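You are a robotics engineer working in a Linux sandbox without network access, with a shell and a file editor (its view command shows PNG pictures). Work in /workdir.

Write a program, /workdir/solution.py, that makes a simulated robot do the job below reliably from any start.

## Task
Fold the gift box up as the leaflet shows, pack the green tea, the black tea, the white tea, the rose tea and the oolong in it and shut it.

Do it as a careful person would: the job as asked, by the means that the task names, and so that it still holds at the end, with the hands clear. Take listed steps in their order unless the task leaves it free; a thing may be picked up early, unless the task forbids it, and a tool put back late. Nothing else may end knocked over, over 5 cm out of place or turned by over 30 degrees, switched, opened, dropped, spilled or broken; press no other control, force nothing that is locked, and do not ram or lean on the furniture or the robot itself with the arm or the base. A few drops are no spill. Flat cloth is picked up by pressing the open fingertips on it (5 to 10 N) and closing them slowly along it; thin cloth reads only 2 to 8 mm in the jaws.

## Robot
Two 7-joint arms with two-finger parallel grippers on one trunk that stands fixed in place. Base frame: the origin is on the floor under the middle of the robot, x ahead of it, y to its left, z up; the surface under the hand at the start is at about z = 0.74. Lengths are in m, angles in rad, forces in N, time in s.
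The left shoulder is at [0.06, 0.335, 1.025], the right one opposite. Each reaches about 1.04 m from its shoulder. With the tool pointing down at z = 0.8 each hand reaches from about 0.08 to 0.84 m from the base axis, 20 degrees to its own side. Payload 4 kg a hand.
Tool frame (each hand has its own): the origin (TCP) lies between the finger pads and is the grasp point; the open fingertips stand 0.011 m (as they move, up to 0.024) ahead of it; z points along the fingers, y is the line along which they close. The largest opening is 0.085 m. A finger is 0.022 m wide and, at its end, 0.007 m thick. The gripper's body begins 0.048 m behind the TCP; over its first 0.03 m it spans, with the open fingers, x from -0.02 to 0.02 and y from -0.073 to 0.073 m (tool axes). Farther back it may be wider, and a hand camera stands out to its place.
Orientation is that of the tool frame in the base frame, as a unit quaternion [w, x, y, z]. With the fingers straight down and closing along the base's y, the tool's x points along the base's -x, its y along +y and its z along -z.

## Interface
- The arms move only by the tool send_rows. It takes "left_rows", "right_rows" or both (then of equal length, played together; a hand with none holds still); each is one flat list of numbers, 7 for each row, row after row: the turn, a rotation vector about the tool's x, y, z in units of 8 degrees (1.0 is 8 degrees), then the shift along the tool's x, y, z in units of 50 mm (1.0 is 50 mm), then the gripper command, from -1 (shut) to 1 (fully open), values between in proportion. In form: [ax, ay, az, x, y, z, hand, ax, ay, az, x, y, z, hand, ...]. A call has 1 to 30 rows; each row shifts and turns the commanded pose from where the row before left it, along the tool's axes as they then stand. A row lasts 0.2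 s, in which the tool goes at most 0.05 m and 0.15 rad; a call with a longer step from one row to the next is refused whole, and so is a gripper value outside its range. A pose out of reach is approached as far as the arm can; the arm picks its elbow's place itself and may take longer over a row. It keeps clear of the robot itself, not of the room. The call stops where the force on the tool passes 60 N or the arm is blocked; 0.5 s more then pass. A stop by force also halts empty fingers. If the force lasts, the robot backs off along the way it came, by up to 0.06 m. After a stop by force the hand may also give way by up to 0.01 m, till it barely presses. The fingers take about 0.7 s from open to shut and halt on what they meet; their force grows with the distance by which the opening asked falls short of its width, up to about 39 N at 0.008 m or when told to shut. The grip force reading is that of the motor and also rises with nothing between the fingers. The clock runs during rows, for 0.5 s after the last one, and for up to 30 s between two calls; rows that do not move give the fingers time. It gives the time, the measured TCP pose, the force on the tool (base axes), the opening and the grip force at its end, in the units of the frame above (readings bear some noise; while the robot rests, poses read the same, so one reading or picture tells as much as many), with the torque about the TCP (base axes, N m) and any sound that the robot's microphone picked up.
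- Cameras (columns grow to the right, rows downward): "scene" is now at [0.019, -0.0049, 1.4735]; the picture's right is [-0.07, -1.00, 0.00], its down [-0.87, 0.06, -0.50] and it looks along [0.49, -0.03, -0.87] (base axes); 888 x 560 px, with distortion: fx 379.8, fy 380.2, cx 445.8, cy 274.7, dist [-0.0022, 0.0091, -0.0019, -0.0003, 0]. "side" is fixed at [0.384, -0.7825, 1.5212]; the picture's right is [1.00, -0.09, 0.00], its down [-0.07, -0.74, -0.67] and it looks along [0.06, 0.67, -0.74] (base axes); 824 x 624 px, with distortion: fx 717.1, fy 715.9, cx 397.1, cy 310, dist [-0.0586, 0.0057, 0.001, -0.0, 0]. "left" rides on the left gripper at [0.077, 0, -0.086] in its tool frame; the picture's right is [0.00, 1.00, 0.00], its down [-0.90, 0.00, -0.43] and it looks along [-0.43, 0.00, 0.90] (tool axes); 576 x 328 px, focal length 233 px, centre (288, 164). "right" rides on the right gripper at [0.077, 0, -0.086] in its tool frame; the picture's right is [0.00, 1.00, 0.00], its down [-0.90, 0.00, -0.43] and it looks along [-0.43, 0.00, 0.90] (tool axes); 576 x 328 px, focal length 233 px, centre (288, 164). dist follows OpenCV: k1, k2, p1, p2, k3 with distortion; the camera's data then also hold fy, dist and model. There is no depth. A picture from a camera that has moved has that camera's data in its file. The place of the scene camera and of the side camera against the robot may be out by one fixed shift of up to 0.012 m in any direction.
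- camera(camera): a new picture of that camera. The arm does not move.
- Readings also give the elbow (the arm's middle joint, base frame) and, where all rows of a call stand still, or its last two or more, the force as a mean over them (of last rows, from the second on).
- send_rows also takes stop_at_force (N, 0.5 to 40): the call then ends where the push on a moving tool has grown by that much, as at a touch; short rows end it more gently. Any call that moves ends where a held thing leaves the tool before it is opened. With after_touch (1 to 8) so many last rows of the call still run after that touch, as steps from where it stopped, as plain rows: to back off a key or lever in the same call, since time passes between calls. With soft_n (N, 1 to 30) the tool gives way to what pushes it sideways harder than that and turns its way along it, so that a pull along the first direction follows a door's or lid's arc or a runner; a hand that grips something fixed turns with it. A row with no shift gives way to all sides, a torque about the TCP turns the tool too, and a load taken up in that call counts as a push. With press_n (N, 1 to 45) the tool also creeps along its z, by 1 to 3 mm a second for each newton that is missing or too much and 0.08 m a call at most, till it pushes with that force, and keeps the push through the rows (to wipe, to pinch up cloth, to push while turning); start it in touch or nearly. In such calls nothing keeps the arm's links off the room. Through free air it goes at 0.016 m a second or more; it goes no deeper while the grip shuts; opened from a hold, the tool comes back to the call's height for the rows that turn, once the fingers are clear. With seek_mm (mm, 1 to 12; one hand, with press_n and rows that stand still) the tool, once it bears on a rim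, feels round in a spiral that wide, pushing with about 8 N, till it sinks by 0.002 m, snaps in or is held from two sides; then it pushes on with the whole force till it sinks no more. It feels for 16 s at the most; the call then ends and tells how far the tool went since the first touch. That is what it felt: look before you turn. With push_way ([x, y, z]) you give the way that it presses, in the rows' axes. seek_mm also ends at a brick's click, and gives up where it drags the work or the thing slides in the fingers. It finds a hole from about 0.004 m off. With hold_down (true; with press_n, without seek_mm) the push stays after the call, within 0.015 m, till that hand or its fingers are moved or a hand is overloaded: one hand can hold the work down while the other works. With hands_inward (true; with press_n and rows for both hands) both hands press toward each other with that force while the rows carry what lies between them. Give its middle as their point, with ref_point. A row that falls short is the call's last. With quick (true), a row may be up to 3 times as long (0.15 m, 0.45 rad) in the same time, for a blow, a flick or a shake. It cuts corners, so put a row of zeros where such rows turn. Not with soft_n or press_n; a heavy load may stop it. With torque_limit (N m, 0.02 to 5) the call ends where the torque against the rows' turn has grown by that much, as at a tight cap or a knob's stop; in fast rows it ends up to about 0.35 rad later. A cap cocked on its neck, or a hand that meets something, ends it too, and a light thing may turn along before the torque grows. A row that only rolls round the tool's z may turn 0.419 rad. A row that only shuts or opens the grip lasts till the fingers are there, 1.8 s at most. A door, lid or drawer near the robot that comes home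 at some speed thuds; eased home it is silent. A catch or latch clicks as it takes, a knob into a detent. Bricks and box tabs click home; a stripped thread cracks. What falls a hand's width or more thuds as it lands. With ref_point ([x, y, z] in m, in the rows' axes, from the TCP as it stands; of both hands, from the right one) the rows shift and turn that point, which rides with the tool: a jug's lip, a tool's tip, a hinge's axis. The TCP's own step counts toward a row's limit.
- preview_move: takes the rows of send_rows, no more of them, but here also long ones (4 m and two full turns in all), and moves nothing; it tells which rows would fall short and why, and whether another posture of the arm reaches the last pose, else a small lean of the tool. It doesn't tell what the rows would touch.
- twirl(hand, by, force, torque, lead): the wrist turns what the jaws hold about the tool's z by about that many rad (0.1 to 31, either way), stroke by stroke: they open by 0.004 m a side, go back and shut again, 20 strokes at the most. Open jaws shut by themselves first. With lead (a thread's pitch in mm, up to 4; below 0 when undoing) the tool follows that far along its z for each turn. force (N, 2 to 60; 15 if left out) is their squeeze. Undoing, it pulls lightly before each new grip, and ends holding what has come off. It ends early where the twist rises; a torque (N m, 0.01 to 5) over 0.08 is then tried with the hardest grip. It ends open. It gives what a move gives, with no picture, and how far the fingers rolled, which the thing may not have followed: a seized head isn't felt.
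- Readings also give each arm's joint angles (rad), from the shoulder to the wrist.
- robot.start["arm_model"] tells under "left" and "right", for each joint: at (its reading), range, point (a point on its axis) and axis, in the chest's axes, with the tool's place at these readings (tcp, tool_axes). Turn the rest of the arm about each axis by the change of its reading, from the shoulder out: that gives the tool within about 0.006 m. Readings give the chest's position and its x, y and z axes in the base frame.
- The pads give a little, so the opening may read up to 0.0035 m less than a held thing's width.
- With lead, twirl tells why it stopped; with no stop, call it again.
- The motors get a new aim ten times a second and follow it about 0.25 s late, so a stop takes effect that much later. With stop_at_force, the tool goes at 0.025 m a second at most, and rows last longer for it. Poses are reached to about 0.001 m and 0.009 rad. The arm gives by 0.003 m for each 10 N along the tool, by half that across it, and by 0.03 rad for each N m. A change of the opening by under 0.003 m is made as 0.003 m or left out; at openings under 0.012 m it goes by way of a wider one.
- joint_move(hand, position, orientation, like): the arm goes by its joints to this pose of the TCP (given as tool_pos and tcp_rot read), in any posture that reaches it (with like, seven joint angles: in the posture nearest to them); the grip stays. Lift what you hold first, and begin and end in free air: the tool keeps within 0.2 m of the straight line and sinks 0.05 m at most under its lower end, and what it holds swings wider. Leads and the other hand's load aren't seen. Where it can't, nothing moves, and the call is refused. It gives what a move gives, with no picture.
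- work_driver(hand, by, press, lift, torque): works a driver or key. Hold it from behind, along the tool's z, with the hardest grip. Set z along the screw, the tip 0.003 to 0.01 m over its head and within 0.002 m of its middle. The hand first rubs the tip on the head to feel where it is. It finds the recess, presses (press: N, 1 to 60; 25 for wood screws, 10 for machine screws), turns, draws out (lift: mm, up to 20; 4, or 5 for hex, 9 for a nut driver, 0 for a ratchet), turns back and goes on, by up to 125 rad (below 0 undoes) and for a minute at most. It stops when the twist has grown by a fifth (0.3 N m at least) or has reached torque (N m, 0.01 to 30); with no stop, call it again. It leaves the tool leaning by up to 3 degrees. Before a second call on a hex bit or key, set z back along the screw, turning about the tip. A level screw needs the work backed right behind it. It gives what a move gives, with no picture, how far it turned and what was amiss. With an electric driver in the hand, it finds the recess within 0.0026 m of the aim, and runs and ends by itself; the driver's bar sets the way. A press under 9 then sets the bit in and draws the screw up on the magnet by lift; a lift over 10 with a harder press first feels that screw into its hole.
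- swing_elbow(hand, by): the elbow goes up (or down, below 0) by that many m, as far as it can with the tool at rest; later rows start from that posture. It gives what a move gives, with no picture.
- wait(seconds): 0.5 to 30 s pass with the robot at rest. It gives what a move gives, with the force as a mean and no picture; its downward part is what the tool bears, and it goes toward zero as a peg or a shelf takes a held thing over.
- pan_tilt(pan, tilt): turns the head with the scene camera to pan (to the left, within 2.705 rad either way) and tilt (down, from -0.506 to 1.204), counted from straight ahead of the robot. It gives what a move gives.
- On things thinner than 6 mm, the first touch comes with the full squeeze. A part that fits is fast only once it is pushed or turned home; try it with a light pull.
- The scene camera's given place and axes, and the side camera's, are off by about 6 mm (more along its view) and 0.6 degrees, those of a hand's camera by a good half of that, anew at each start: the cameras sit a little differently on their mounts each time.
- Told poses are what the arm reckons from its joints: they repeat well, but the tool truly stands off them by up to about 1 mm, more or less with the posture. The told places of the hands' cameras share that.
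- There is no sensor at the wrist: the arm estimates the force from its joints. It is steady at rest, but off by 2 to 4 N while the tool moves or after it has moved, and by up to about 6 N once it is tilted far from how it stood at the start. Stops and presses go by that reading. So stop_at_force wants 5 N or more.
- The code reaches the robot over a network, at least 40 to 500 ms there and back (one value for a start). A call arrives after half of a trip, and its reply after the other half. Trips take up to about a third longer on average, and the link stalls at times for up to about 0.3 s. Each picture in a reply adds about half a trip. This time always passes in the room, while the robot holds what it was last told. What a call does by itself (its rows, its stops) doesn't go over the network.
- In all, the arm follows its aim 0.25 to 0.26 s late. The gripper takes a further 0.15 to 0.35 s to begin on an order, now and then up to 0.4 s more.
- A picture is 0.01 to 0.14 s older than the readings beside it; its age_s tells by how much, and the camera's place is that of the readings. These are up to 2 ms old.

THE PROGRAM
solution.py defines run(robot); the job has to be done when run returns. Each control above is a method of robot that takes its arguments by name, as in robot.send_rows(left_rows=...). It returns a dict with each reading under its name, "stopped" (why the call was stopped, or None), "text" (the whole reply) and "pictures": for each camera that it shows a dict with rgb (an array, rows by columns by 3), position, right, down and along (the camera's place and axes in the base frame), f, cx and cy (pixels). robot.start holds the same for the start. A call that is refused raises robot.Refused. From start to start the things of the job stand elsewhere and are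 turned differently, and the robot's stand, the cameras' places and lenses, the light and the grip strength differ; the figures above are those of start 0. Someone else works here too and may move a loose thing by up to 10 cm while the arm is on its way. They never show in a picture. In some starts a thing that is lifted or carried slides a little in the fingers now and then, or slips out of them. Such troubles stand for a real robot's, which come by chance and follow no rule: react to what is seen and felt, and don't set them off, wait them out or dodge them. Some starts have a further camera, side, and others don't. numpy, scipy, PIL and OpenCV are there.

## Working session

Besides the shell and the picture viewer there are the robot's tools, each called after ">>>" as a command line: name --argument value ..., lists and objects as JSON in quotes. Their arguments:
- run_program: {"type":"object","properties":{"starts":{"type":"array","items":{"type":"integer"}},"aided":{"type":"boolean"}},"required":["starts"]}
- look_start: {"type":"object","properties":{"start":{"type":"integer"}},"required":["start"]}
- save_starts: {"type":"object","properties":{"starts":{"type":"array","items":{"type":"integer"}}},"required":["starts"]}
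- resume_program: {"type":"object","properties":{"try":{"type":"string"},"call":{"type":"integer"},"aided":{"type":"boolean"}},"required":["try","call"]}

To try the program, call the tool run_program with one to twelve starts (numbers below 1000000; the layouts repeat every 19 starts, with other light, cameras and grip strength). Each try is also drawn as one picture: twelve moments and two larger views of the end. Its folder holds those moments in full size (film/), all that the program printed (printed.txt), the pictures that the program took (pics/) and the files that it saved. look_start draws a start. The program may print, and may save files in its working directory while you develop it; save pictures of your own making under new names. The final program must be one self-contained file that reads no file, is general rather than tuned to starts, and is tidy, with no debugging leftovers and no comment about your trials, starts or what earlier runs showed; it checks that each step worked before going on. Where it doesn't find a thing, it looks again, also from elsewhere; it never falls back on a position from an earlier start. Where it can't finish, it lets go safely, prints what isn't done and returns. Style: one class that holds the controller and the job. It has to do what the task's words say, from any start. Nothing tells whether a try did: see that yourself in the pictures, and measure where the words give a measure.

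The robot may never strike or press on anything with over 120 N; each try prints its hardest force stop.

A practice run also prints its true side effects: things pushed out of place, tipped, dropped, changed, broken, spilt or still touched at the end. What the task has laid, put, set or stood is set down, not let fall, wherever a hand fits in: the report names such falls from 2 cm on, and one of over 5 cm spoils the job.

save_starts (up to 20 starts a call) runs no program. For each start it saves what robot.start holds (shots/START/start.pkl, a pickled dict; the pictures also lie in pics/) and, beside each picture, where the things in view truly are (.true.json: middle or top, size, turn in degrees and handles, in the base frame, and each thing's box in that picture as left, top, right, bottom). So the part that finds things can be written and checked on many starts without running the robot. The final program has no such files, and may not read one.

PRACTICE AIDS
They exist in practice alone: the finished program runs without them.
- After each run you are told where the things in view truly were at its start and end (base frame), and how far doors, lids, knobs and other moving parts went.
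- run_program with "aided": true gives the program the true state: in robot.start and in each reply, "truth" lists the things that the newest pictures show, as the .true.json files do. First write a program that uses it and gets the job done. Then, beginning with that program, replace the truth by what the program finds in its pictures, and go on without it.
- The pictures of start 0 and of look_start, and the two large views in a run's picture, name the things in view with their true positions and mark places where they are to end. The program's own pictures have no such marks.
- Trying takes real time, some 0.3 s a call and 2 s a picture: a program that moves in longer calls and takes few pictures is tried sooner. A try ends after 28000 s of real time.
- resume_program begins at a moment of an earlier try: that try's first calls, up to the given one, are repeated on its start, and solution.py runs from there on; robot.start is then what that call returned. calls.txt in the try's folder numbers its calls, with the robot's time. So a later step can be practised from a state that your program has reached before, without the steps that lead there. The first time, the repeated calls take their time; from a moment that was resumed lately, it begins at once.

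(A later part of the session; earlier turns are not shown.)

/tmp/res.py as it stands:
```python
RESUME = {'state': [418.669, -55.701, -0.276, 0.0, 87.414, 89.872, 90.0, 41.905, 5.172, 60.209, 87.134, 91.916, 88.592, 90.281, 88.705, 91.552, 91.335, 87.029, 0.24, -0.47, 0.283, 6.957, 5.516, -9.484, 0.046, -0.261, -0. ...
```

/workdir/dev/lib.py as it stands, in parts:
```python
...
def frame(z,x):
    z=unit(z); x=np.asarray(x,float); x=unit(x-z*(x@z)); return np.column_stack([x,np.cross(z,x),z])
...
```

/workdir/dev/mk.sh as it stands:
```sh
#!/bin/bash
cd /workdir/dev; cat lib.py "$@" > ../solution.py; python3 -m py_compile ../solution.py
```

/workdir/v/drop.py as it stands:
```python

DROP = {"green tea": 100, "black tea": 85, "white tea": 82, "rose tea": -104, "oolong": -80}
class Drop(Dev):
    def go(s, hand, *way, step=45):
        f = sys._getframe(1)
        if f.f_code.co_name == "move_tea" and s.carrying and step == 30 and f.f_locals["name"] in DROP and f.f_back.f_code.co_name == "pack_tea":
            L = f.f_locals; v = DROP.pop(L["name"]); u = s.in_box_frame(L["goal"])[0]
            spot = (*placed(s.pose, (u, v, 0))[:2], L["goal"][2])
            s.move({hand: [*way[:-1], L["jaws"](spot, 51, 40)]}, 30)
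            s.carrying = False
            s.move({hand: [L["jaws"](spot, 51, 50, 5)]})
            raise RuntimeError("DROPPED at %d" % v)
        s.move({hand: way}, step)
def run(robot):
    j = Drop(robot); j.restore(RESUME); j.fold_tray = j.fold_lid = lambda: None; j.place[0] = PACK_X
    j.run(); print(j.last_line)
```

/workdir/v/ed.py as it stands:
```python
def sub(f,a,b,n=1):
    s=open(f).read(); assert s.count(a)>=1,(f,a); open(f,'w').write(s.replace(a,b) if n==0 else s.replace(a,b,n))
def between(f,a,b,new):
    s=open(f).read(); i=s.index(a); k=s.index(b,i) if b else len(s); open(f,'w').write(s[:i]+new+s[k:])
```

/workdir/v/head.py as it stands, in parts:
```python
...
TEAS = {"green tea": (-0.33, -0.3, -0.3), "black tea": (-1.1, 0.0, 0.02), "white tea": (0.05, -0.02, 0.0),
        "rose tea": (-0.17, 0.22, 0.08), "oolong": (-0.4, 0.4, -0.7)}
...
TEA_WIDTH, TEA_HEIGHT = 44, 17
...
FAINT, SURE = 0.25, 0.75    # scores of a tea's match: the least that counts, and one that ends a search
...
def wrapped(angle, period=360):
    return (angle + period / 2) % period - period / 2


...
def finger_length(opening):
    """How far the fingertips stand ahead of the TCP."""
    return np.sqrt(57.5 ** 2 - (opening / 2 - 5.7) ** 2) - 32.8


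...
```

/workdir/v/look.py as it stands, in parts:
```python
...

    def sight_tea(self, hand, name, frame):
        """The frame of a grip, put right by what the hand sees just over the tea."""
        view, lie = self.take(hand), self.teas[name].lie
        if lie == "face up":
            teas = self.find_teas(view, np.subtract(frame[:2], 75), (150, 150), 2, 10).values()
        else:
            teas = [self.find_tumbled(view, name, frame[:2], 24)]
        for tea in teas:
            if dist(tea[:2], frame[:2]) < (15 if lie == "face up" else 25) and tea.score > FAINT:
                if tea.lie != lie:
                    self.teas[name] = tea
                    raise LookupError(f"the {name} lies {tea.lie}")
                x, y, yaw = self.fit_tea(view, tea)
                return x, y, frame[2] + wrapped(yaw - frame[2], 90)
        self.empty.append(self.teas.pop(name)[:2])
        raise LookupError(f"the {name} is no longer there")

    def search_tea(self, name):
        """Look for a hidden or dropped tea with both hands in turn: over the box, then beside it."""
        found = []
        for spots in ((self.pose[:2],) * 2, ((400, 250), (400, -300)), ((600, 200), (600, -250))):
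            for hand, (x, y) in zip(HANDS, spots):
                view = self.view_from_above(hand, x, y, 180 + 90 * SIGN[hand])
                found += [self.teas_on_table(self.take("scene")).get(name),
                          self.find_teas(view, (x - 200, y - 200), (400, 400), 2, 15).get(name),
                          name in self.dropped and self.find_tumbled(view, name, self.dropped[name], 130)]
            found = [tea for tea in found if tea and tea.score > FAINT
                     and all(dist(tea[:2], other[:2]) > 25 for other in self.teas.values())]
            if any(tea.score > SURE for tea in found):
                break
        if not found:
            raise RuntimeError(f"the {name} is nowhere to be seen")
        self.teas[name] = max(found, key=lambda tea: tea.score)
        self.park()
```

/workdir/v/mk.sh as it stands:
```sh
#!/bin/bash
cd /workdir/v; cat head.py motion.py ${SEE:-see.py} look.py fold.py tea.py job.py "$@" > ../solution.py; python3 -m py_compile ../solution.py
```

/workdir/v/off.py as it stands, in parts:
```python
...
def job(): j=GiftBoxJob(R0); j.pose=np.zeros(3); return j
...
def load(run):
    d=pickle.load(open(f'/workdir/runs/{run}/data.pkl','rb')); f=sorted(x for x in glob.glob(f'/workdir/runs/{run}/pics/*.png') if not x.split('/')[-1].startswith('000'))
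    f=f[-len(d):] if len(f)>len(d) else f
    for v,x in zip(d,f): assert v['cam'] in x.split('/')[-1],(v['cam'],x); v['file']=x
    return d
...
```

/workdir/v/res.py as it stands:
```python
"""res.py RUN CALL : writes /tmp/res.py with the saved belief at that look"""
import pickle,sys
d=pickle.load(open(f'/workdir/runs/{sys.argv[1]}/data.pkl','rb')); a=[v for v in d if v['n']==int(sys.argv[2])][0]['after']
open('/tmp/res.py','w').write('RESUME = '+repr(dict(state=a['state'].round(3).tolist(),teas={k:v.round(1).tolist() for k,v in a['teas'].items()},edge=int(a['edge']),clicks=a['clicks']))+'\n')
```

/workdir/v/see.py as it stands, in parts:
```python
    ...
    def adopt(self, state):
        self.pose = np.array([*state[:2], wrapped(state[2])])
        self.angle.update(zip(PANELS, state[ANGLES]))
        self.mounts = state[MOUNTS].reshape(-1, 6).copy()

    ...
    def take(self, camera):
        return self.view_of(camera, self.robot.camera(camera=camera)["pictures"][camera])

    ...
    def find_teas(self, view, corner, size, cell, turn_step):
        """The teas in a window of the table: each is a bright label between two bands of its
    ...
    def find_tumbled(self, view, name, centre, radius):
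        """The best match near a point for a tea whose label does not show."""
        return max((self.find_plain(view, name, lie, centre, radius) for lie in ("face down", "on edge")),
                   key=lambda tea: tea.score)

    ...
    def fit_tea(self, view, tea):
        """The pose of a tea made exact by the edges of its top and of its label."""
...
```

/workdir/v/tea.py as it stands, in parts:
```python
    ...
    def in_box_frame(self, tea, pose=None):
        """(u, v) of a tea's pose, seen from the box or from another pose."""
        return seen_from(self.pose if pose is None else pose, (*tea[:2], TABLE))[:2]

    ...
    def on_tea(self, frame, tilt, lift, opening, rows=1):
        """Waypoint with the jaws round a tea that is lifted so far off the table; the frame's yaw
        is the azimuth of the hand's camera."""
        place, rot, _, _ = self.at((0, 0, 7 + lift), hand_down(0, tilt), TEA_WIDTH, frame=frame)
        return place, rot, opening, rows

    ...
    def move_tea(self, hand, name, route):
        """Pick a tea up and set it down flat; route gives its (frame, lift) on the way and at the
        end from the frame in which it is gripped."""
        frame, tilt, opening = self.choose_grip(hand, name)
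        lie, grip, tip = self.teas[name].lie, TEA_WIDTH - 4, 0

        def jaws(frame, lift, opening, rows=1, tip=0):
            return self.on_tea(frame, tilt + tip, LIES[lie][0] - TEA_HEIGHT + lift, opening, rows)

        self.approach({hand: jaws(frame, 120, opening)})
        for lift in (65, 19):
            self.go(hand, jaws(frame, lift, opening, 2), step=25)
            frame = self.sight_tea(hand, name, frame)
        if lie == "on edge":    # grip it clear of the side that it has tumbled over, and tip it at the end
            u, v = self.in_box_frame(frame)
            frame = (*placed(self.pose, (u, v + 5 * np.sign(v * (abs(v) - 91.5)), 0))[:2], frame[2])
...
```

```bash
cd /workdir; sed -i 's/^DROP = .*/DROP = {"green tea": 106, "white tea": 96, "rose tea": -104, "oolong": -92}/' v/drop.py; python3 v/res.py 079_start33 278; v/mk.sh aid.py /tmp/res.py drop.py; wc -l solution.py
```

```text
1480 solution.py
```

>>> resume_program --try "079_start33" --call 278 --aided true

```text
start 33: the program ran to its end; ended at 926 s after 269 calls; force stops 0; side effects: none; picture: runs/084_start33/film.png
truly, at the start (base frame, m): gift box middle [0.509, -0.078, 0.741], turned -70.0 degrees; green tea middle [0.388, 0.137, 0.748], turned -101.0 degrees; gift box inside top [0.511, -0.078, 0.743], turned -70.0 degrees; black tea middle [0.615, 0.236, 0.748], turned 62.0 degrees; white tea middle [0.449, 0.278, 0.748], turned -16.0 degrees; rose tea middle [0.41, -0.363, 0.748], turned 94.0 degrees; oolong middle [0.49, -0.346, 0.748], turned 177.0 degrees; gift box left back ear middle [0.567, 0.063, 0.741], turned to 0.0 degrees (shut 90.0, open 0.0); gift box right side middle [0.547, -0.185, 0.741], turned to 0.0 degrees (shut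 90.0, open 0.0); gift box right front ear middle [0.448, -0.221, 0.741], turned to -0.0 degrees (shut 90.0, open 0.0); gift box left side middle [0.471, 0.028, 0.741], turned to 0.0 degrees (shut 90.0, open 0.0); gift box left lid wing middle [0.666, 0.088, 0.741], turned to 0.0 degrees (shut 90.0, open 0.0); gift box front wall middle [0.412, -0.114, 0.741], turned to -0.0 degrees (shut 90.0, open 0.0); gift box wall top middle [0.388, -0.122, 0.741], turned to -0.0 degrees (shut 90.0, open 0.0); gift box right back ear middle [0.644, -0.15, 0.741], turned to 0.0 degrees (shut 90.0, open 0.0); gift box inner wall middle [0.365, -0.13, 0.741], turned to 0.0 degrees (shut 90.0, open 0.0)
truly, at the end (base frame, m): gift box middle [0.416, -0.056, 0.741], turned -90.0 degrees; gift box inside top [0.417, -0.056, 0.743], turned -90.0 degrees; black tea middle [0.451, -0.003, 0.751], turned 90.0 degrees; rose tea middle [0.451, -0.112, 0.751], turned -90.0 degrees; oolong middle [0.388, -0.111, 0.751], turned 180.0 degrees; gift box right lid wing middle [0.42, -0.144, 0.768], turned to 87.8 degrees (shut 90.0, open 0.0); gift box right side middle [0.416, -0.148, 0.763], turned to 89.1 degrees (shut 90.0, open 0.0); gift box left lid wing middle [0.42, 0.031, 0.768], turned to 90.5 degrees (shut 90.0, open 0.0); gift box left side middle [0.416, 0.036, 0.763], turned to 89.1 degrees (shut 90.0, open 0.0); gift box right back ear middle [0.494, -0.124, 0.763], turned to 89.3 degrees (shut 90.0, open 0.0); gift box left back ear middle [0.494, 0.011, 0.763], turned to 89.3 degrees (shut 90.0, open 0.0); gift box lid middle [0.423, -0.056, 0.785], turned to 92.8 degrees (shut 90.0, open 0.0); gift box back wall middle [0.498, -0.056, 0.763], turned to 87.0 degrees (shut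 90.0, open 0.0); gift box wall top middle [0.337, -0.056, 0.785], turned to 89.4 degrees (shut 90.0, open 0.0); gift box lid flap middle [0.345, -0.056, 0.768], turned to 86.5 degrees (shut 90.0, open 0.0); gift box inner wall middle [0.341, -0.056, 0.763], turned to 89.6 degrees (shut 90.0, open 0.0)
truly, parts that move: gift box left back ear turns from 90 (shut) to 0 (open) degrees: 0 at the start, 0 to 90.7 on the way, 89.3 at the end; gift box right side turns from 90 (shut) to 0 (open) degrees: 0 at the start, 0 to 89.1 on the way, 89.1 at the end; gift box right front ear turns from 90 (shut) to 0 (open) degrees: -0 at the start, -0 to 89.5 on the way, 89.5 at the end; gift box left side turns from 90 (shut) to 0 (open) degrees: 0 at the start, 0 to 89.1 on the way, 89.1 at the end; gift box left lid wing turns from 90 (shut) to 0 (open) degrees: 0 at the start, 0 to 90.8 on the way, 90.5 at the end; gift box front wall turns from 90 (shut) to 0 (open) degrees: -0 at the start, -0 to 89.3 on the way, 89.3 at the end; gift box wall top turns from 90 (shut) to 0 (open) degrees: -0 at the start, -0 to 89.4 on the way, 89.4 at the end; gift box right back ear turns from 90 (shut) to 0 (open) degrees: 0 at the start, 0 to 92.3 on the way, 89.3 at the end
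pack the green tea: DROPPED at 106
pack the white tea: DROPPED at 96
pack the white tea: the white tea is no longer there
pack the white tea: the white tea is no longer there
pack the white tea: the white tea is no longer there
pack the rose tea: DROPPED at -104
pack the oolong: stopped in row 6 (right hand): the held thing left the tool; the commanded pose is now the measured one
The box is folded, packed and shut.
LOOK 269 926s q0.78 [416.6 -56.3  -0.2] err[ 0.6 -0.3 -0.2] A=87 B=90 C=90 D=87 E=92 F=126/86 ls=87 lfe=92 lbe=89 lw=91 rs=89 rfe=92 rbe=92 rw=87 !white tea[ 83. -53.   0.]
```

```bash
cd /workdir; grep -v "JOINTS\|park\|view_from_above\|back_off" runs/084_start33/log.txt | cut -c1-200 | sed 's/ A=8[0-9].*rw=8[0-9]//; s/ j\[[^]]*\]//' | head -90
```

```text
1 477s move_tea |l [65,212,131] F[1,0,0] w64 g0 lw=91 ls=89 lbe=91 E=6 D=42 rw=88 F=60 rs=89 B=89  
2 479s move_tea |l [64,212,76] F[0,0,0] w64 g0 C=90  
SIGHT green tea [ -0.2  -1.2 359. ]
4 481s move_tea |l [67,211,31] F[0,1,-2] w64 g0 A=89  
SIGHT green tea [ -0.5  -0.8 361. ]
6 483s move_tea |l [66,212,11] F[0,0,-1] w64 g0   
7 485s move_tea |l [66,212,7] F[-1,0,0] w44 g21   
8 487s move_tea |l [3,106,59] F[0,2,-1] w44 g21 green[3,106,60]y-91 rbe=92  
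9 489s move_tea |l [2,105,60] F[0,2,0] w50 g0 green[1,150,8]y90  
LOOK 15 496s q0.84 [418.7 -55.7  -0.3] err[ 0.7  0.3 -0.3] !green tea
SEARCH green tea [  0.2 147.6] 0 face down 0.86
23 516s move_tea |l [1,148,131] F[-1,1,-1] w64 g0   
24 517s move_tea |l [0,147,76] F[-1,-1,0] w64 g0   
SIGHT green tea [ -0.3  -0.6 178. ]
26 519s move_tea |l [0,149,30] F[-1,1,0] w64 g0 lfe=90  
SIGHT green tea [  0.5  -1.8 182. ]
28 521s move_tea |l [0,147,10] F[-1,0,-1] w64 g0   
29 524s move_tea |l [1,147,7] F[-1,0,-1] w44 g21   
30 527s move_tea |l [3,0,59] F[-1,0,-1] w44 g21 green[3,2,60]y88  
31 529s move_tea |l [3,0,11] F[-1,0,-1] w44 g21 green[3,2,13]y88  
32 532s move_tea |l [3,0,79] F[1,0,-1] w51 g0   
LOOK 37 535s q0.90 [419.  -55.6  -0.2] err[ 1.   0.4 -0.2] !green tea
SEARCH green tea [3.1 1.8] 0 face down 1.21
LOOK 48 558s q0.86 [418.7 -55.7  -0.2] err[ 0.7  0.3 -0.2]
49 562s move_tea |l [192,290,131] F[-1,-1,-1] w64 g0   
50 563s move_tea |l [191,290,75] F[0,0,0] w64 g0   
SIGHT black tea [ -1.   0. 180.]
52 565s move_tea |l [194,293,30] F[0,0,0] w64 g0   
SIGHT black tea [ -0.8  -0.5 180. ]
54 567s move_tea |l [194,291,11] F[0,0,0] w64 g0   
55 569s move_tea |l [194,291,7] F[-1,0,1] w44 g20   
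56 573s move_tea |l [35,51,59] F[0,0,-2] w44 g20 black[35,53,61]y90  
57 574s move_tea |l [35,52,10] F[0,0,-1] w44 g20 black[35,54,12]y90  
58 577s move_tea |l [35,52,80] F[0,-1,-2] w51 g0   
LOOK 63 580s q0.86 [418.9 -55.7  -0.3] err[ 0.9  0.3 -0.3]
64 584s move_tea |l [29,335,131] F[0,-1,0] w64 g0   
65 585s move_tea |l [27,334,75] F[0,0,0] w64 g0   
SIGHT white tea [ -1.   -1.2 270. ]
67 586s move_tea |l [28,331,30] F[-1,0,-1] w64 g0   
SIGHT white tea [ -1.2  -1.5 272. ]
69 588s move_tea |l [27,331,11] F[0,0,0] w64 g0   
70 590s move_tea |l [27,331,7] F[0,-1,0] w44 g21   
71 593s move_tea |l [-29,95,59] F[0,0,-2] w44 g21 white[-29,99,60]y-2  
72 595s move_tea |l [-29,95,60] F[0,0,-1] w50 g0 white[-33,111,22]y14  
LOOK 78 601s q0.85 [418.9 -55.6  -0.3] err[ 0.9  0.4 -0.3] !white tea
SEARCH white tea [-26.7 129.9] 135 face up 1.04
86 622s move_tea |l [-26,129,130] F[0,1,0] w54 g0   
87 623s move_tea |l [-26,128,75] F[0,-1,0] w54 g0   
LOOK 93 627s q0.84 [418.8 -55.5  -0.3] err[ 0.8  0.5 -0.3] !white tea
SEARCH white tea [-28.8 129.8] 135 face up 1.03
101 651s move_tea |l [-29,129,130] F[1,-1,-1] w54 g0   
102 652s move_tea |l [-29,129,75] F[2,-1,0] w54 g0   
LOOK 108 656s q0.81 [418.7 -55.5  -0.3] err[ 0.7  0.5 -0.3] !white tea
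SEARCH white tea [-46.7 127.7] 60 face up 0.95
116 679s move_tea |l [-46,129,132] F[1,0,-1] w64 g0   
117 680s move_tea |l [-46,129,76] F[2,-1,0] w64 g0   
LOOK 123 684s q0.81 [418.7 -55.6  -0.3] err[ 0.7  0.4 -0.3] !white tea
SEARCH white tea [-33.1 109.1] 100 on edge 0.83
131 706s move_tea |l [-33,109,160] F[1,1,0] w64 g0   
132 707s move_tea |l [-34,108,105] F[0,0,-1] w64 g0   
SIGHT white tea [  0.2  -0.6 270. ]
134 709s move_tea |l [-33,110,58] F[0,-1,0] w64 g0   
SIGHT white tea [  0.2  -0.6 270. ]
136 711s move_tea |l [-33,115,39] F[0,0,0] w64 g0   
137 713s move_tea |l [-33,115,35] F[0,0,0] w44 g20   
138 716s move_tea |l [-27,219,59] F[0,-1,-1] w44 g20 white[-27,216,45]y14  
139 717s move_tea |l [-27,219,34] F[2,-1,0] w44 g20 white[-25,208,25]y14  
140 720s move_tea |l [-27,220,105] F[2,0,-2] w51 g0 white[-30,226,8]y15  
LOOK 145 723s q0.86 [418.7 -55.7  -0.3] err[ 0.7  0.3 -0.3]
146 728s move_tea |l [-28,227,132] F[2,1,0] w64 g0   
147 729s move_tea |l [-28,227,76] F[0,0,2] w64 g0   
SIGHT white tea [  1.   -0.2 269. ]
149 730s move_tea |l [-30,226,31] F[1,-1,0] w64 g0   
SIGHT white tea [  0.5  -1.2 269. ]
151 732s move_tea |l [-30,224,12] F[1,-1,-1] w64 g0   
152 734s move_tea |l [-30,225,8] F[1,-1,0] w44 g21   
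153 736s move_tea |l [-29,53,60] F[0,0,1] w44 g21 white[-30,55,60]y0  
154 738s move_tea |l [-30,53,11] F[1,0,1] w44 g21 white[-30,55,12]y0  
155 740s move_tea |l [-29,53,80] F[0,-1,-1] w51 g0   
LOOK 160 744s q0.87 [418.6 -55.8  -0.2] err[ 0.6  0.2 -0.2]
161 748s move_tea |r [-11,-304,130] F[1,0,0] w64 g0   
162 749s move_tea |r [-11,-304,75] F[-1,-2,0] w64 g0   
SIGHT rose tea [0.8 2.  0. ]
164 751s move_tea |r [-8,-304,29] F[1,-1,-1] w64 g0   
SIGHT rose tea [ 0.2  2.2 -2. ]
166 752s move_tea |r [-8,-304,10] F[0,-2,-1] w64 g0   
167 754s move_tea |r [-8,-304,6] F[-1,-2,-1] w44 g21   
168 757s move_tea |r [35,-104,58] F[0,-1,-1] w44 g21 rose[35,-107,60]y92  
169 759s move_tea |r [35,-104,59] F[-1,-1,0] w50 g0 rose[27,-153,8]y-95  
LOOK 175 766s q0.83 [418.6 -55.7  -0.2] err[ 0.6  0.3 -0.2] !rose tea
```

View /workdir/runs/084_start33/film.png

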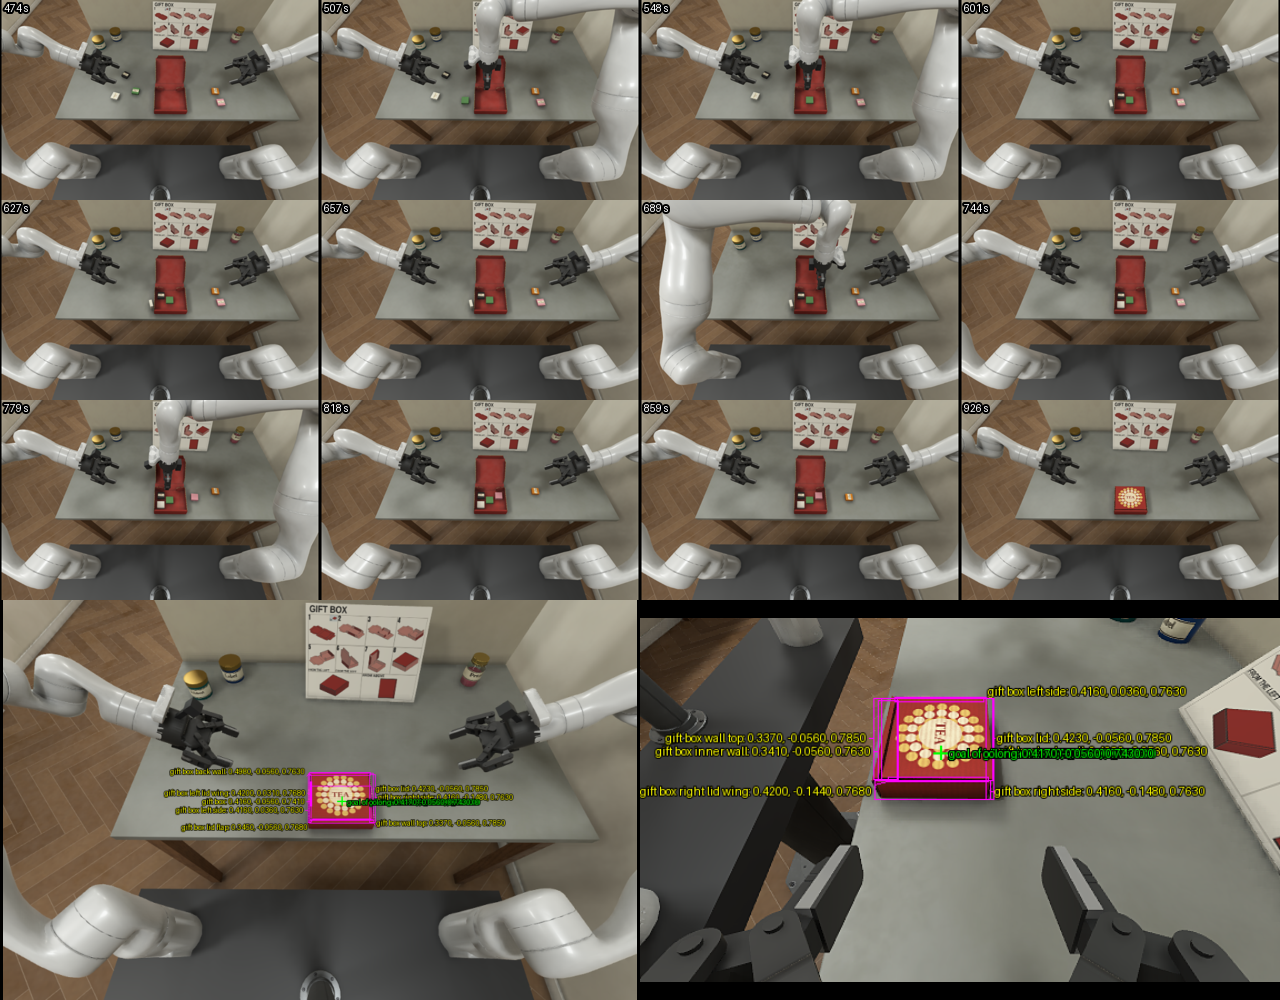

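```bash
cd /workdir/v; python3 - <<'EOF'
from ed import *
between('look.py','''    def sight_tea(self''','''    def search_tea''','''    def sight_tea(self, hand, name, frame):
        """The frame of a grip, put right by what the hand sees just over the tea."""
        view, lie, teas = self.take(hand), self.teas[name].lie, []
        if lie == "face up":
            teas = [tea for tea in self.find_teas(view, np.subtract(frame[:2], 75), (150, 150), 2, 10).values()
                    if dist(tea[:2], frame[:2]) < 15]
        if name in self.dropped:
            teas.append(self.find_tumbled(view, name, frame[:2], 28))
        tea = max(teas, key=lambda tea: tea.score, default=None)
        if tea is None or tea.score < FAINT:
            self.empty.append(self.teas.pop(name)[:2])
            raise LookupError(f"the {name} is no longer there")
        if tea.lie != lie:
            self.teas[name] = tea
            raise LookupError(f"the {name} lies {tea.lie}")
        x, y, yaw = self.fit_tea(view, tea)
        return x, y, frame[2] + wrapped(yaw - frame[2], 90)

''')
sub('tea.py','''        lie, grip, tip = self.teas[name].lie, TEA_WIDTH - 4, 0

        def jaws(frame, lift, opening, rows=1, tip=0):
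            return self.on_tea(frame, tilt + tip, ''','''        lie, grip, tip = self.teas[name].lie, TEA_WIDTH - 4, 0

        def jaws(frame, lift, opening, rows=1, lean=0):
            return self.on_tea(frame, tilt + lean, ''')
EOF
cat > t20.py <<'EOF'
from off import *
import re
for run in ('084_start33','083_start33'):
    d=load(run); j=job(); j.table_edge=258
    for v in d:
        j.adopt(v['state']); vw=view(j,v)
        if 'after' in v: j.table_edge=v['after']['edge']
        if v['tag']=='sight_tea':
            r=v['read']; w,x,y,z=r[v['cam']+'_tcp_rot']; R=Rotation.from_quat([x,y,z,w]).as_matrix(); p=1000*np.array(r[v['cam']+'_tool_pos']); p=p+R[:,2]*finger_length(64)
            f={n:t for n,t in j.find_teas(vw,p[:2]-75,(150,150),2,10).items() if dist(t[:2],p[:2])<15}
            if not j.labels[1] and not j.labels[2]: continue
            best=max(((n,j.find_tumbled(vw,n,p[:2],28)) for n in (f or TEAS)),key=lambda a:a[1].score)
            print(run[:3],v['n'],{n[:5]:round(float(t.score),2) for n,t in f.items()},best[0][:5],best[1].lie,round(float(best[1].score),2),j.in_box_frame(best[1]))
EOF
python3 t20.py
```

```text
084 3 {'green': 1.09} green on edge 0.09 [ 50.  199.8]
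084 5 {'green': 1.03} green on edge -0.02 [ 58.8 203.3]
084 25 {'white': 0.7} white face down -0.11 [  0.1 147.4]
084 27 {} green face down 0.94 [ -0.4 146.5]
084 51 {'black': 1.05} black on edge 0.41 [192.9 272.2]
084 53 {'black': 1.06} black on edge 0.24 [194.  264.6]
084 66 {'white': 1.17} white face down 1.0 [ 27.4 331.8]
084 68 {'white': 1.07} white face down 1.04 [ 27.6 331.1]
084 88 {} white on edge 1.05 [-33.8 110.8]
084 103 {} white on edge 1.11 [-33.4 109.9]
084 118 {} white on edge 1.14 [-33.8 110.8]
084 133 {} white on edge 0.96 [-33.9 108.5]
084 135 {} white on edge 0.57 [-33.3 109.5]
084 148 {'white': 1.11} white face down 0.93 [-28.3 224.7]
084 150 {'white': 0.98} white face down 0.82 [-29.8 224. ]
084 163 {'rose ': 0.93} rose  face down 0.47 [  -7.4 -303.7]
084 165 {'rose ': 0.84} rose  face down 0.3 [  -5.5 -302.4]
084 191 {'white': 0.74} white face down -0.0 [  28.6 -150.2]
084 193 {} rose  face down 0.52 [  29.5 -149.1]
084 217 {'oolon': 1.21} oolon on edge -0.21 [  77.1 -262.1]
084 219 {'oolon': 1.13} oolon face down -0.44 [  72.3 -281.3]
084 232 {'oolon': 1.23} oolon on edge 0.02 [  31. -214.]
084 234 {'oolon': 1.13} oolon face down -0.43 [  28.2 -234.8]
083 3 {'green': 1.09} green on edge 0.09 [ 50.  199.8]
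083 5 {'green': 1.08} green face down 0.02 [ 66.3 211.4]
083 25 {} green on edge 1.0 [  7.2 111.6]
083 27 {} green on edge 1.03 [  6.4 110.6]
083 53 {'white': 0.69} white face down -0.08 [  4.8 226.7]
083 55 {'white': 0.7} white on edge 0.54 [-11.1 239.9]
083 79 {'black': 1.06} black on edge 0.59 [197. 272.]
083 81 {'black': 1.04} black on edge 0.37 [212.9 273.1]
083 101 {} black on edge 1.11 [36.6 77.9]
083 103 {'black': 0.45} black on edge 1.07 [34.7 77.2]
083 116 {'black': 1.09} black on edge 0.48 [ 47.2 217.7]
083 118 {'black': 1.1} black on edge 0.44 [ 60.  225.4]
083 131 {'white': 1.17} white face down 0.93 [ 26.5 331.6]
083 133 {'white': 1.11} white face down 1.02 [ 26.6 331.8]
083 153 {'white': 1.09} white on edge 1.17 [-29.5  75.1]
083 155 {'rose ': 0.89} rose  on edge 0.65 [-29.3  73. ]
083 168 {'white': 1.16} white face down 0.93 [-26.2 231.8]
083 170 {'white': 1.05} white face down 0.82 [-26.2 231.3]
083 183 {'rose ': 0.9} rose  face down 0.46 [  -6.4 -303.9]
083 185 {'rose ': 0.83} rose  face down 0.29 [  -6.7 -302.9]
083 205 {'white': 0.8} white face down 0.2 [  35.7 -147.2]
083 207 {} rose  face down 0.8 [  38.3 -148.8]
083 226 {'white': 0.76} white face down 0.69 [  35.2 -147.3]
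083 228 {'white': 0.77} white face down 0.76 [  32.4 -146.1]
083 259 {} green face down 1.23 [1.3 2.2]
083 286 {} green face down 1.27 [2.9 1.5]
083 317 {'oolon': 1.22} oolon on edge -0.84 [  77.3 -263. ]
083 319 {'oolon': 1.1} oolon face down -0.7 [  72.2 -281. ]
```

```bash
cd /workdir; for r in runs/07[3-9]*/log.txt runs/08*/log.txt; do grep -H "^LOOK.*!" $r | sed 's/ q0.*D=\([0-9]*\)[^!]*!/ D=\1 !/' | cut -c6-150; done | head -50; v/mk.sh; wc -l solution.py; awk 'length>116' solution.py | wc -l; awk 'length>116' solution.py; python3 -m pyflakes solution.py 2>&1 | head
```

```text
073_start1/log.txt:LOOK 365 706s D=88 !white tea[-12.   0. 179.] !rose tea[43. 69. 89.]
073_start12/log.txt:LOOK 29 44s q0.99 [471.5 -14.2   5.6] err[ 0.5 -0.2 -0.4]  !white tea
073_start12/log.txt:LOOK 40 60s q1.00 [470.1 -54.3   0.2] err[ 0.1 -0.3  0.2]  !white tea
073_start12/log.txt:LOOK 71 109s q0.97 [467.7 -52.8   0. ] err[0.7 0.2 0. ] rs=84 rfe=-24 rbe=-21/-24 !white tea
073_start12/log.txt:LOOK 88 141s q0.94 [465.7 -53.2   0.1] err[ 0.7 -0.2  0.1] ls=82 lfe=-14 lbe=-11 rs=84 rfe=-24 rbe=-21/-24 !white tea
073_start12/log.txt:LOOK 108 184s q0.93 [464.7 -53.9   0.1] err[0.7 0.1 0.1] ls=83 lfe=97/93 lbe=90 rs=84 rfe=-25 rbe=-21/-24 !white tea
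073_start12/log.txt:LOOK 130 227s q0.95 [463.1 -52.3  -0.3] err[ 0.1 -0.3 -0.3] ls=83 lfe=97/93 lbe=90 rs=85 rfe=92 rbe=90 !white tea
073_start12/log.txt:LOOK 155 268s q0.95 [460.3 -50.1  -0.5] err[ 0.3 -0.1 -0.5] B=26 C=38/16 ls=83 lfe=97/93 lbe=90 rs=85 rfe=92 rbe=91 !white te
073_start12/log.txt:LOOK 198 334s q0.86 [459.3 -51.   -0.6] err[ 1.3 -1.   0.4] A=90 B=44/89 C=73/90 ls=86/89 lfe=97/90 lbe=90 rs=88 rfe=92 rbe=9
073_start12/log.txt:LOOK 217 367s q0.91 [457.1 -51.2  -0.4] err[ 1.1 -0.2 -0.4] A=88 B=90 C=90 ls=87 lfe=97/90 lbe=91 rs=88 rfe=92 rbe=90 rw=88 !
073_start12/log.txt:LOOK 236 400s q0.87 [453.3 -48.6  -0.9] err[ 1.3 -0.6  0.1] A=88 B=90 C=90 ls=87 lfe=97/90 lbe=91 lw=90 rs=88 rfe=92 rbe=91 r
073_start12/log.txt:LOOK 246 414s q0.86 [371.9 -54.5   0.1] err[ 0.9 -0.5  0.1] A=88 B=90 C=90 ls=88 lfe=97/90 lbe=91 lw=90 rs=89 rfe=92 rbe=91 r
073_start12/log.txt:LOOK 263 441s q0.86 [369.7 -50.3  -0.1] err[ 0.7 -0.3 -0.1] A=88 B=90 C=90 F=60 ls=88 lfe=97/90 lbe=91 lw=90 rs=88 rfe=92 rbe
073_start12/log.txt:LOOK 277 468s D=42 !white tea
073_start12/log.txt:LOOK 286 482s D=42 !white tea
073_start12/log.txt:LOOK 298 503s D=42 !white tea
073_start12/log.txt:LOOK 310 523s D=42 !white tea
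073_start12/log.txt:LOOK 320 535s D=42 !white tea
073_start12/log.txt:LOOK 330 546s D=42 !white tea
073_start12/log.txt:LOOK 340 558s D=42 !white tea
073_start12/log.txt:LOOK 350 572s D=42 !white tea
073_start12/log.txt:LOOK 360 586s D=42 !white tea
073_start12/log.txt:LOOK 370 600s D=42 !white tea
073_start12/log.txt:LOOK 380 613s D=42 !white tea
073_start12/log.txt:LOOK 390 626s D=42 !white tea
073_start12/log.txt:LOOK 400 638s D=42 !white tea
073_start12/log.txt:LOOK 410 649s D=42 !white tea
073_start12/log.txt:LOOK 420 662s D=42 !white tea
073_start12/log.txt:LOOK 430 674s D=42 !white tea
073_start13/log.txt:LOOK 38 71s q0.97 [570.7 -22.7  30.7] err[ 0.7 -0.7 -0.3]  !white tea[-9. -6.  4.]
073_start13/log.txt:LOOK 49 94s q0.99 [471.8 -54.9   0.4] err[-0.2 -0.9  0.4]  !white tea[-9. -6.  4.]
073_start13/log.txt:LOOK 79 156s q0.95 [468.9 -53.9   0.3] err[-0.1 -0.9  0.3] rs=83 rfe=-15 rbe=-12/-15 !white tea[-12.  -6.   4.]
073_start13/log.txt:LOOK 96 192s q0.92 [467.3 -54.2   0.3] err[ 0.3 -1.2  0.3] ls=84 lfe=-19 lbe=-15 rs=83 rfe=-15 rbe=-12/-15 !white tea[-9. -6.
073_start13/log.txt:LOOK 116 242s q0.90 [466.1 -55.4   0.2] err[ 0.1 -1.4  0.2] ls=85 lfe=96 lbe=91 rs=82 rfe=-15 rbe=-13 !white tea[-12.  -6.   
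073_start13/log.txt:LOOK 137 291s q0.94 [465.2 -54.4   0.2] err[ 0.2 -1.4  0.2] ls=85 lfe=96 lbe=91 rs=83 rfe=97/94 rbe=92 !white tea[-9. -6.  4.
073_start13/log.txt:LOOK 161 336s q0.88 [466.4 -50.7   0.2] err[ 0.4 -1.7  0.2] B=25 C=38/16 ls=85 lfe=96 lbe=91 rs=83 rfe=97/94 rbe=92 !white te
073_start9/log.txt:LOOK 405 805s D=88 !white tea[-13.  -2. -91.] !rose tea[ 45.  33. 269.]
074_start12/log.txt:LOOK 27 42s q0.99 [471.7 -14.    5.6] err[ 0.7  0.  -0.4]  !white tea
074_start12/log.txt:LOOK 40 60s q0.99 [471.7 -14.    5.6] err[ 0.7  0.  -0.4]  !white tea
074_start12/log.txt:LOOK 51 77s q0.99 [460.9 -53.3   0.5] err[ 0.9 -0.3 -0.5]  !white tea
074_start12/log.txt:LOOK 82 128s q0.95 [457.2 -51.6   0.4] err[ 0.2  0.4 -0.6] rs=84 rfe=-22 rbe=-18/-21 !white tea
074_start12/log.txt:LOOK 100 159s q0.95 [455.2 -52.2   0.4] err[ 0.2 -0.2  0.4] ls=82 lfe=-15 lbe=-12 rs=84 rfe=-22 rbe=-18/-21 !white tea
074_start12/log.txt:LOOK 120 202s q0.94 [454.4 -52.9   0.4] err[0.4 0.1 0.4] ls=83 lfe=92 lbe=89 rs=84 rfe=-22 rbe=-18/-21 !white tea
074_start12/log.txt:LOOK 141 244s q0.96 [453.3 -51.8   0.4] err[0.3 0.2 0.4] ls=83 lfe=92 lbe=89 rs=84 rfe=92 rbe=91 !white tea
074_start12/log.txt:LOOK 165 283s q0.95 [450.8 -49.7   0.3] err[-0.2 -0.7  0.3] B=23 C=41/15 ls=83 lfe=91 lbe=89 rs=85 rfe=92 rbe=91 !white tea
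074_start12/log.txt:LOOK 215 364s q0.93 [450.2 -51.3   0.4] err[ 1.2 -0.3  0.4] A=89 B=66/93 C=42/86 ls=86/90 lfe=91 lbe=90 rs=88 rfe=92/90 rbe=9
074_start12/log.txt:LOOK 224 378s q0.93 [450.3 -51.1   0.4] err[ 1.3 -0.1  0.4] A=88 B=90/93 C=90/86 ls=87 lfe=91 lbe=90 rs=89 rfe=92/90 rbe=90 !
074_start12/log.txt:LOOK 243 410s q0.94 [446.4 -51.3   0.6] err[ 1.4 -0.3 -0.4] A=88 B=90/93 C=90/86 ls=88 lfe=91 lbe=90 rs=89 rfe=92/90 rbe=91 r
074_start12/log.txt:LOOK 262 443s q0.91 [442.1 -50.4   0.4] err[ 1.1 -0.4  0.4] A=88 B=90/93 C=90 ls=89 lfe=91 lbe=90 lw=89 rs=89 rfe=92/90 rbe=9
074_start12/log.txt:LOOK 272 457s q0.90 [379.4 -54.7   0.2] err[0.4 0.3 0.2] A=89 B=90 C=90 ls=90 lfe=91 lbe=90 lw=89 rs=89 rfe=92/90 rbe=90 rw=8
1375 solution.py
0
python3.13: No module named pyflakes
```

```bash
cd /workdir
v/mk.sh; cp solution.py v/sol_085.py; python3 - <<'EOF'
import ast,re
src=open('solution.py').read(); t=ast.parse(src)
names=set()
for n in ast.walk(t):
    if isinstance(n,ast.FunctionDef): names.add(n.name)
    if isinstance(n,(ast.Import,ast.ImportFrom)): names|={a.asname or a.name for a in n.names}
for n in t.body:
    if isinstance(n,ast.Assign):
        names|={x.id for a in n.targets for x in ast.walk(a) if isinstance(x,ast.Name)}
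names|=set(re.findall(r'self\.(\w+)',src))
print([n for n in names if len(re.findall(r'\b'+n+r'\b',src))<2])
print([c.name for c in t.body if isinstance(c,ast.ClassDef)], 'truth' in src, 'open(' in src)
EOF
tail -5 solution.py
```

```text
['__init__']
['GiftBoxJob'] False False
        print("The box is folded, packed and shut.")


def run(robot):
    GiftBoxJob(robot).run()
```

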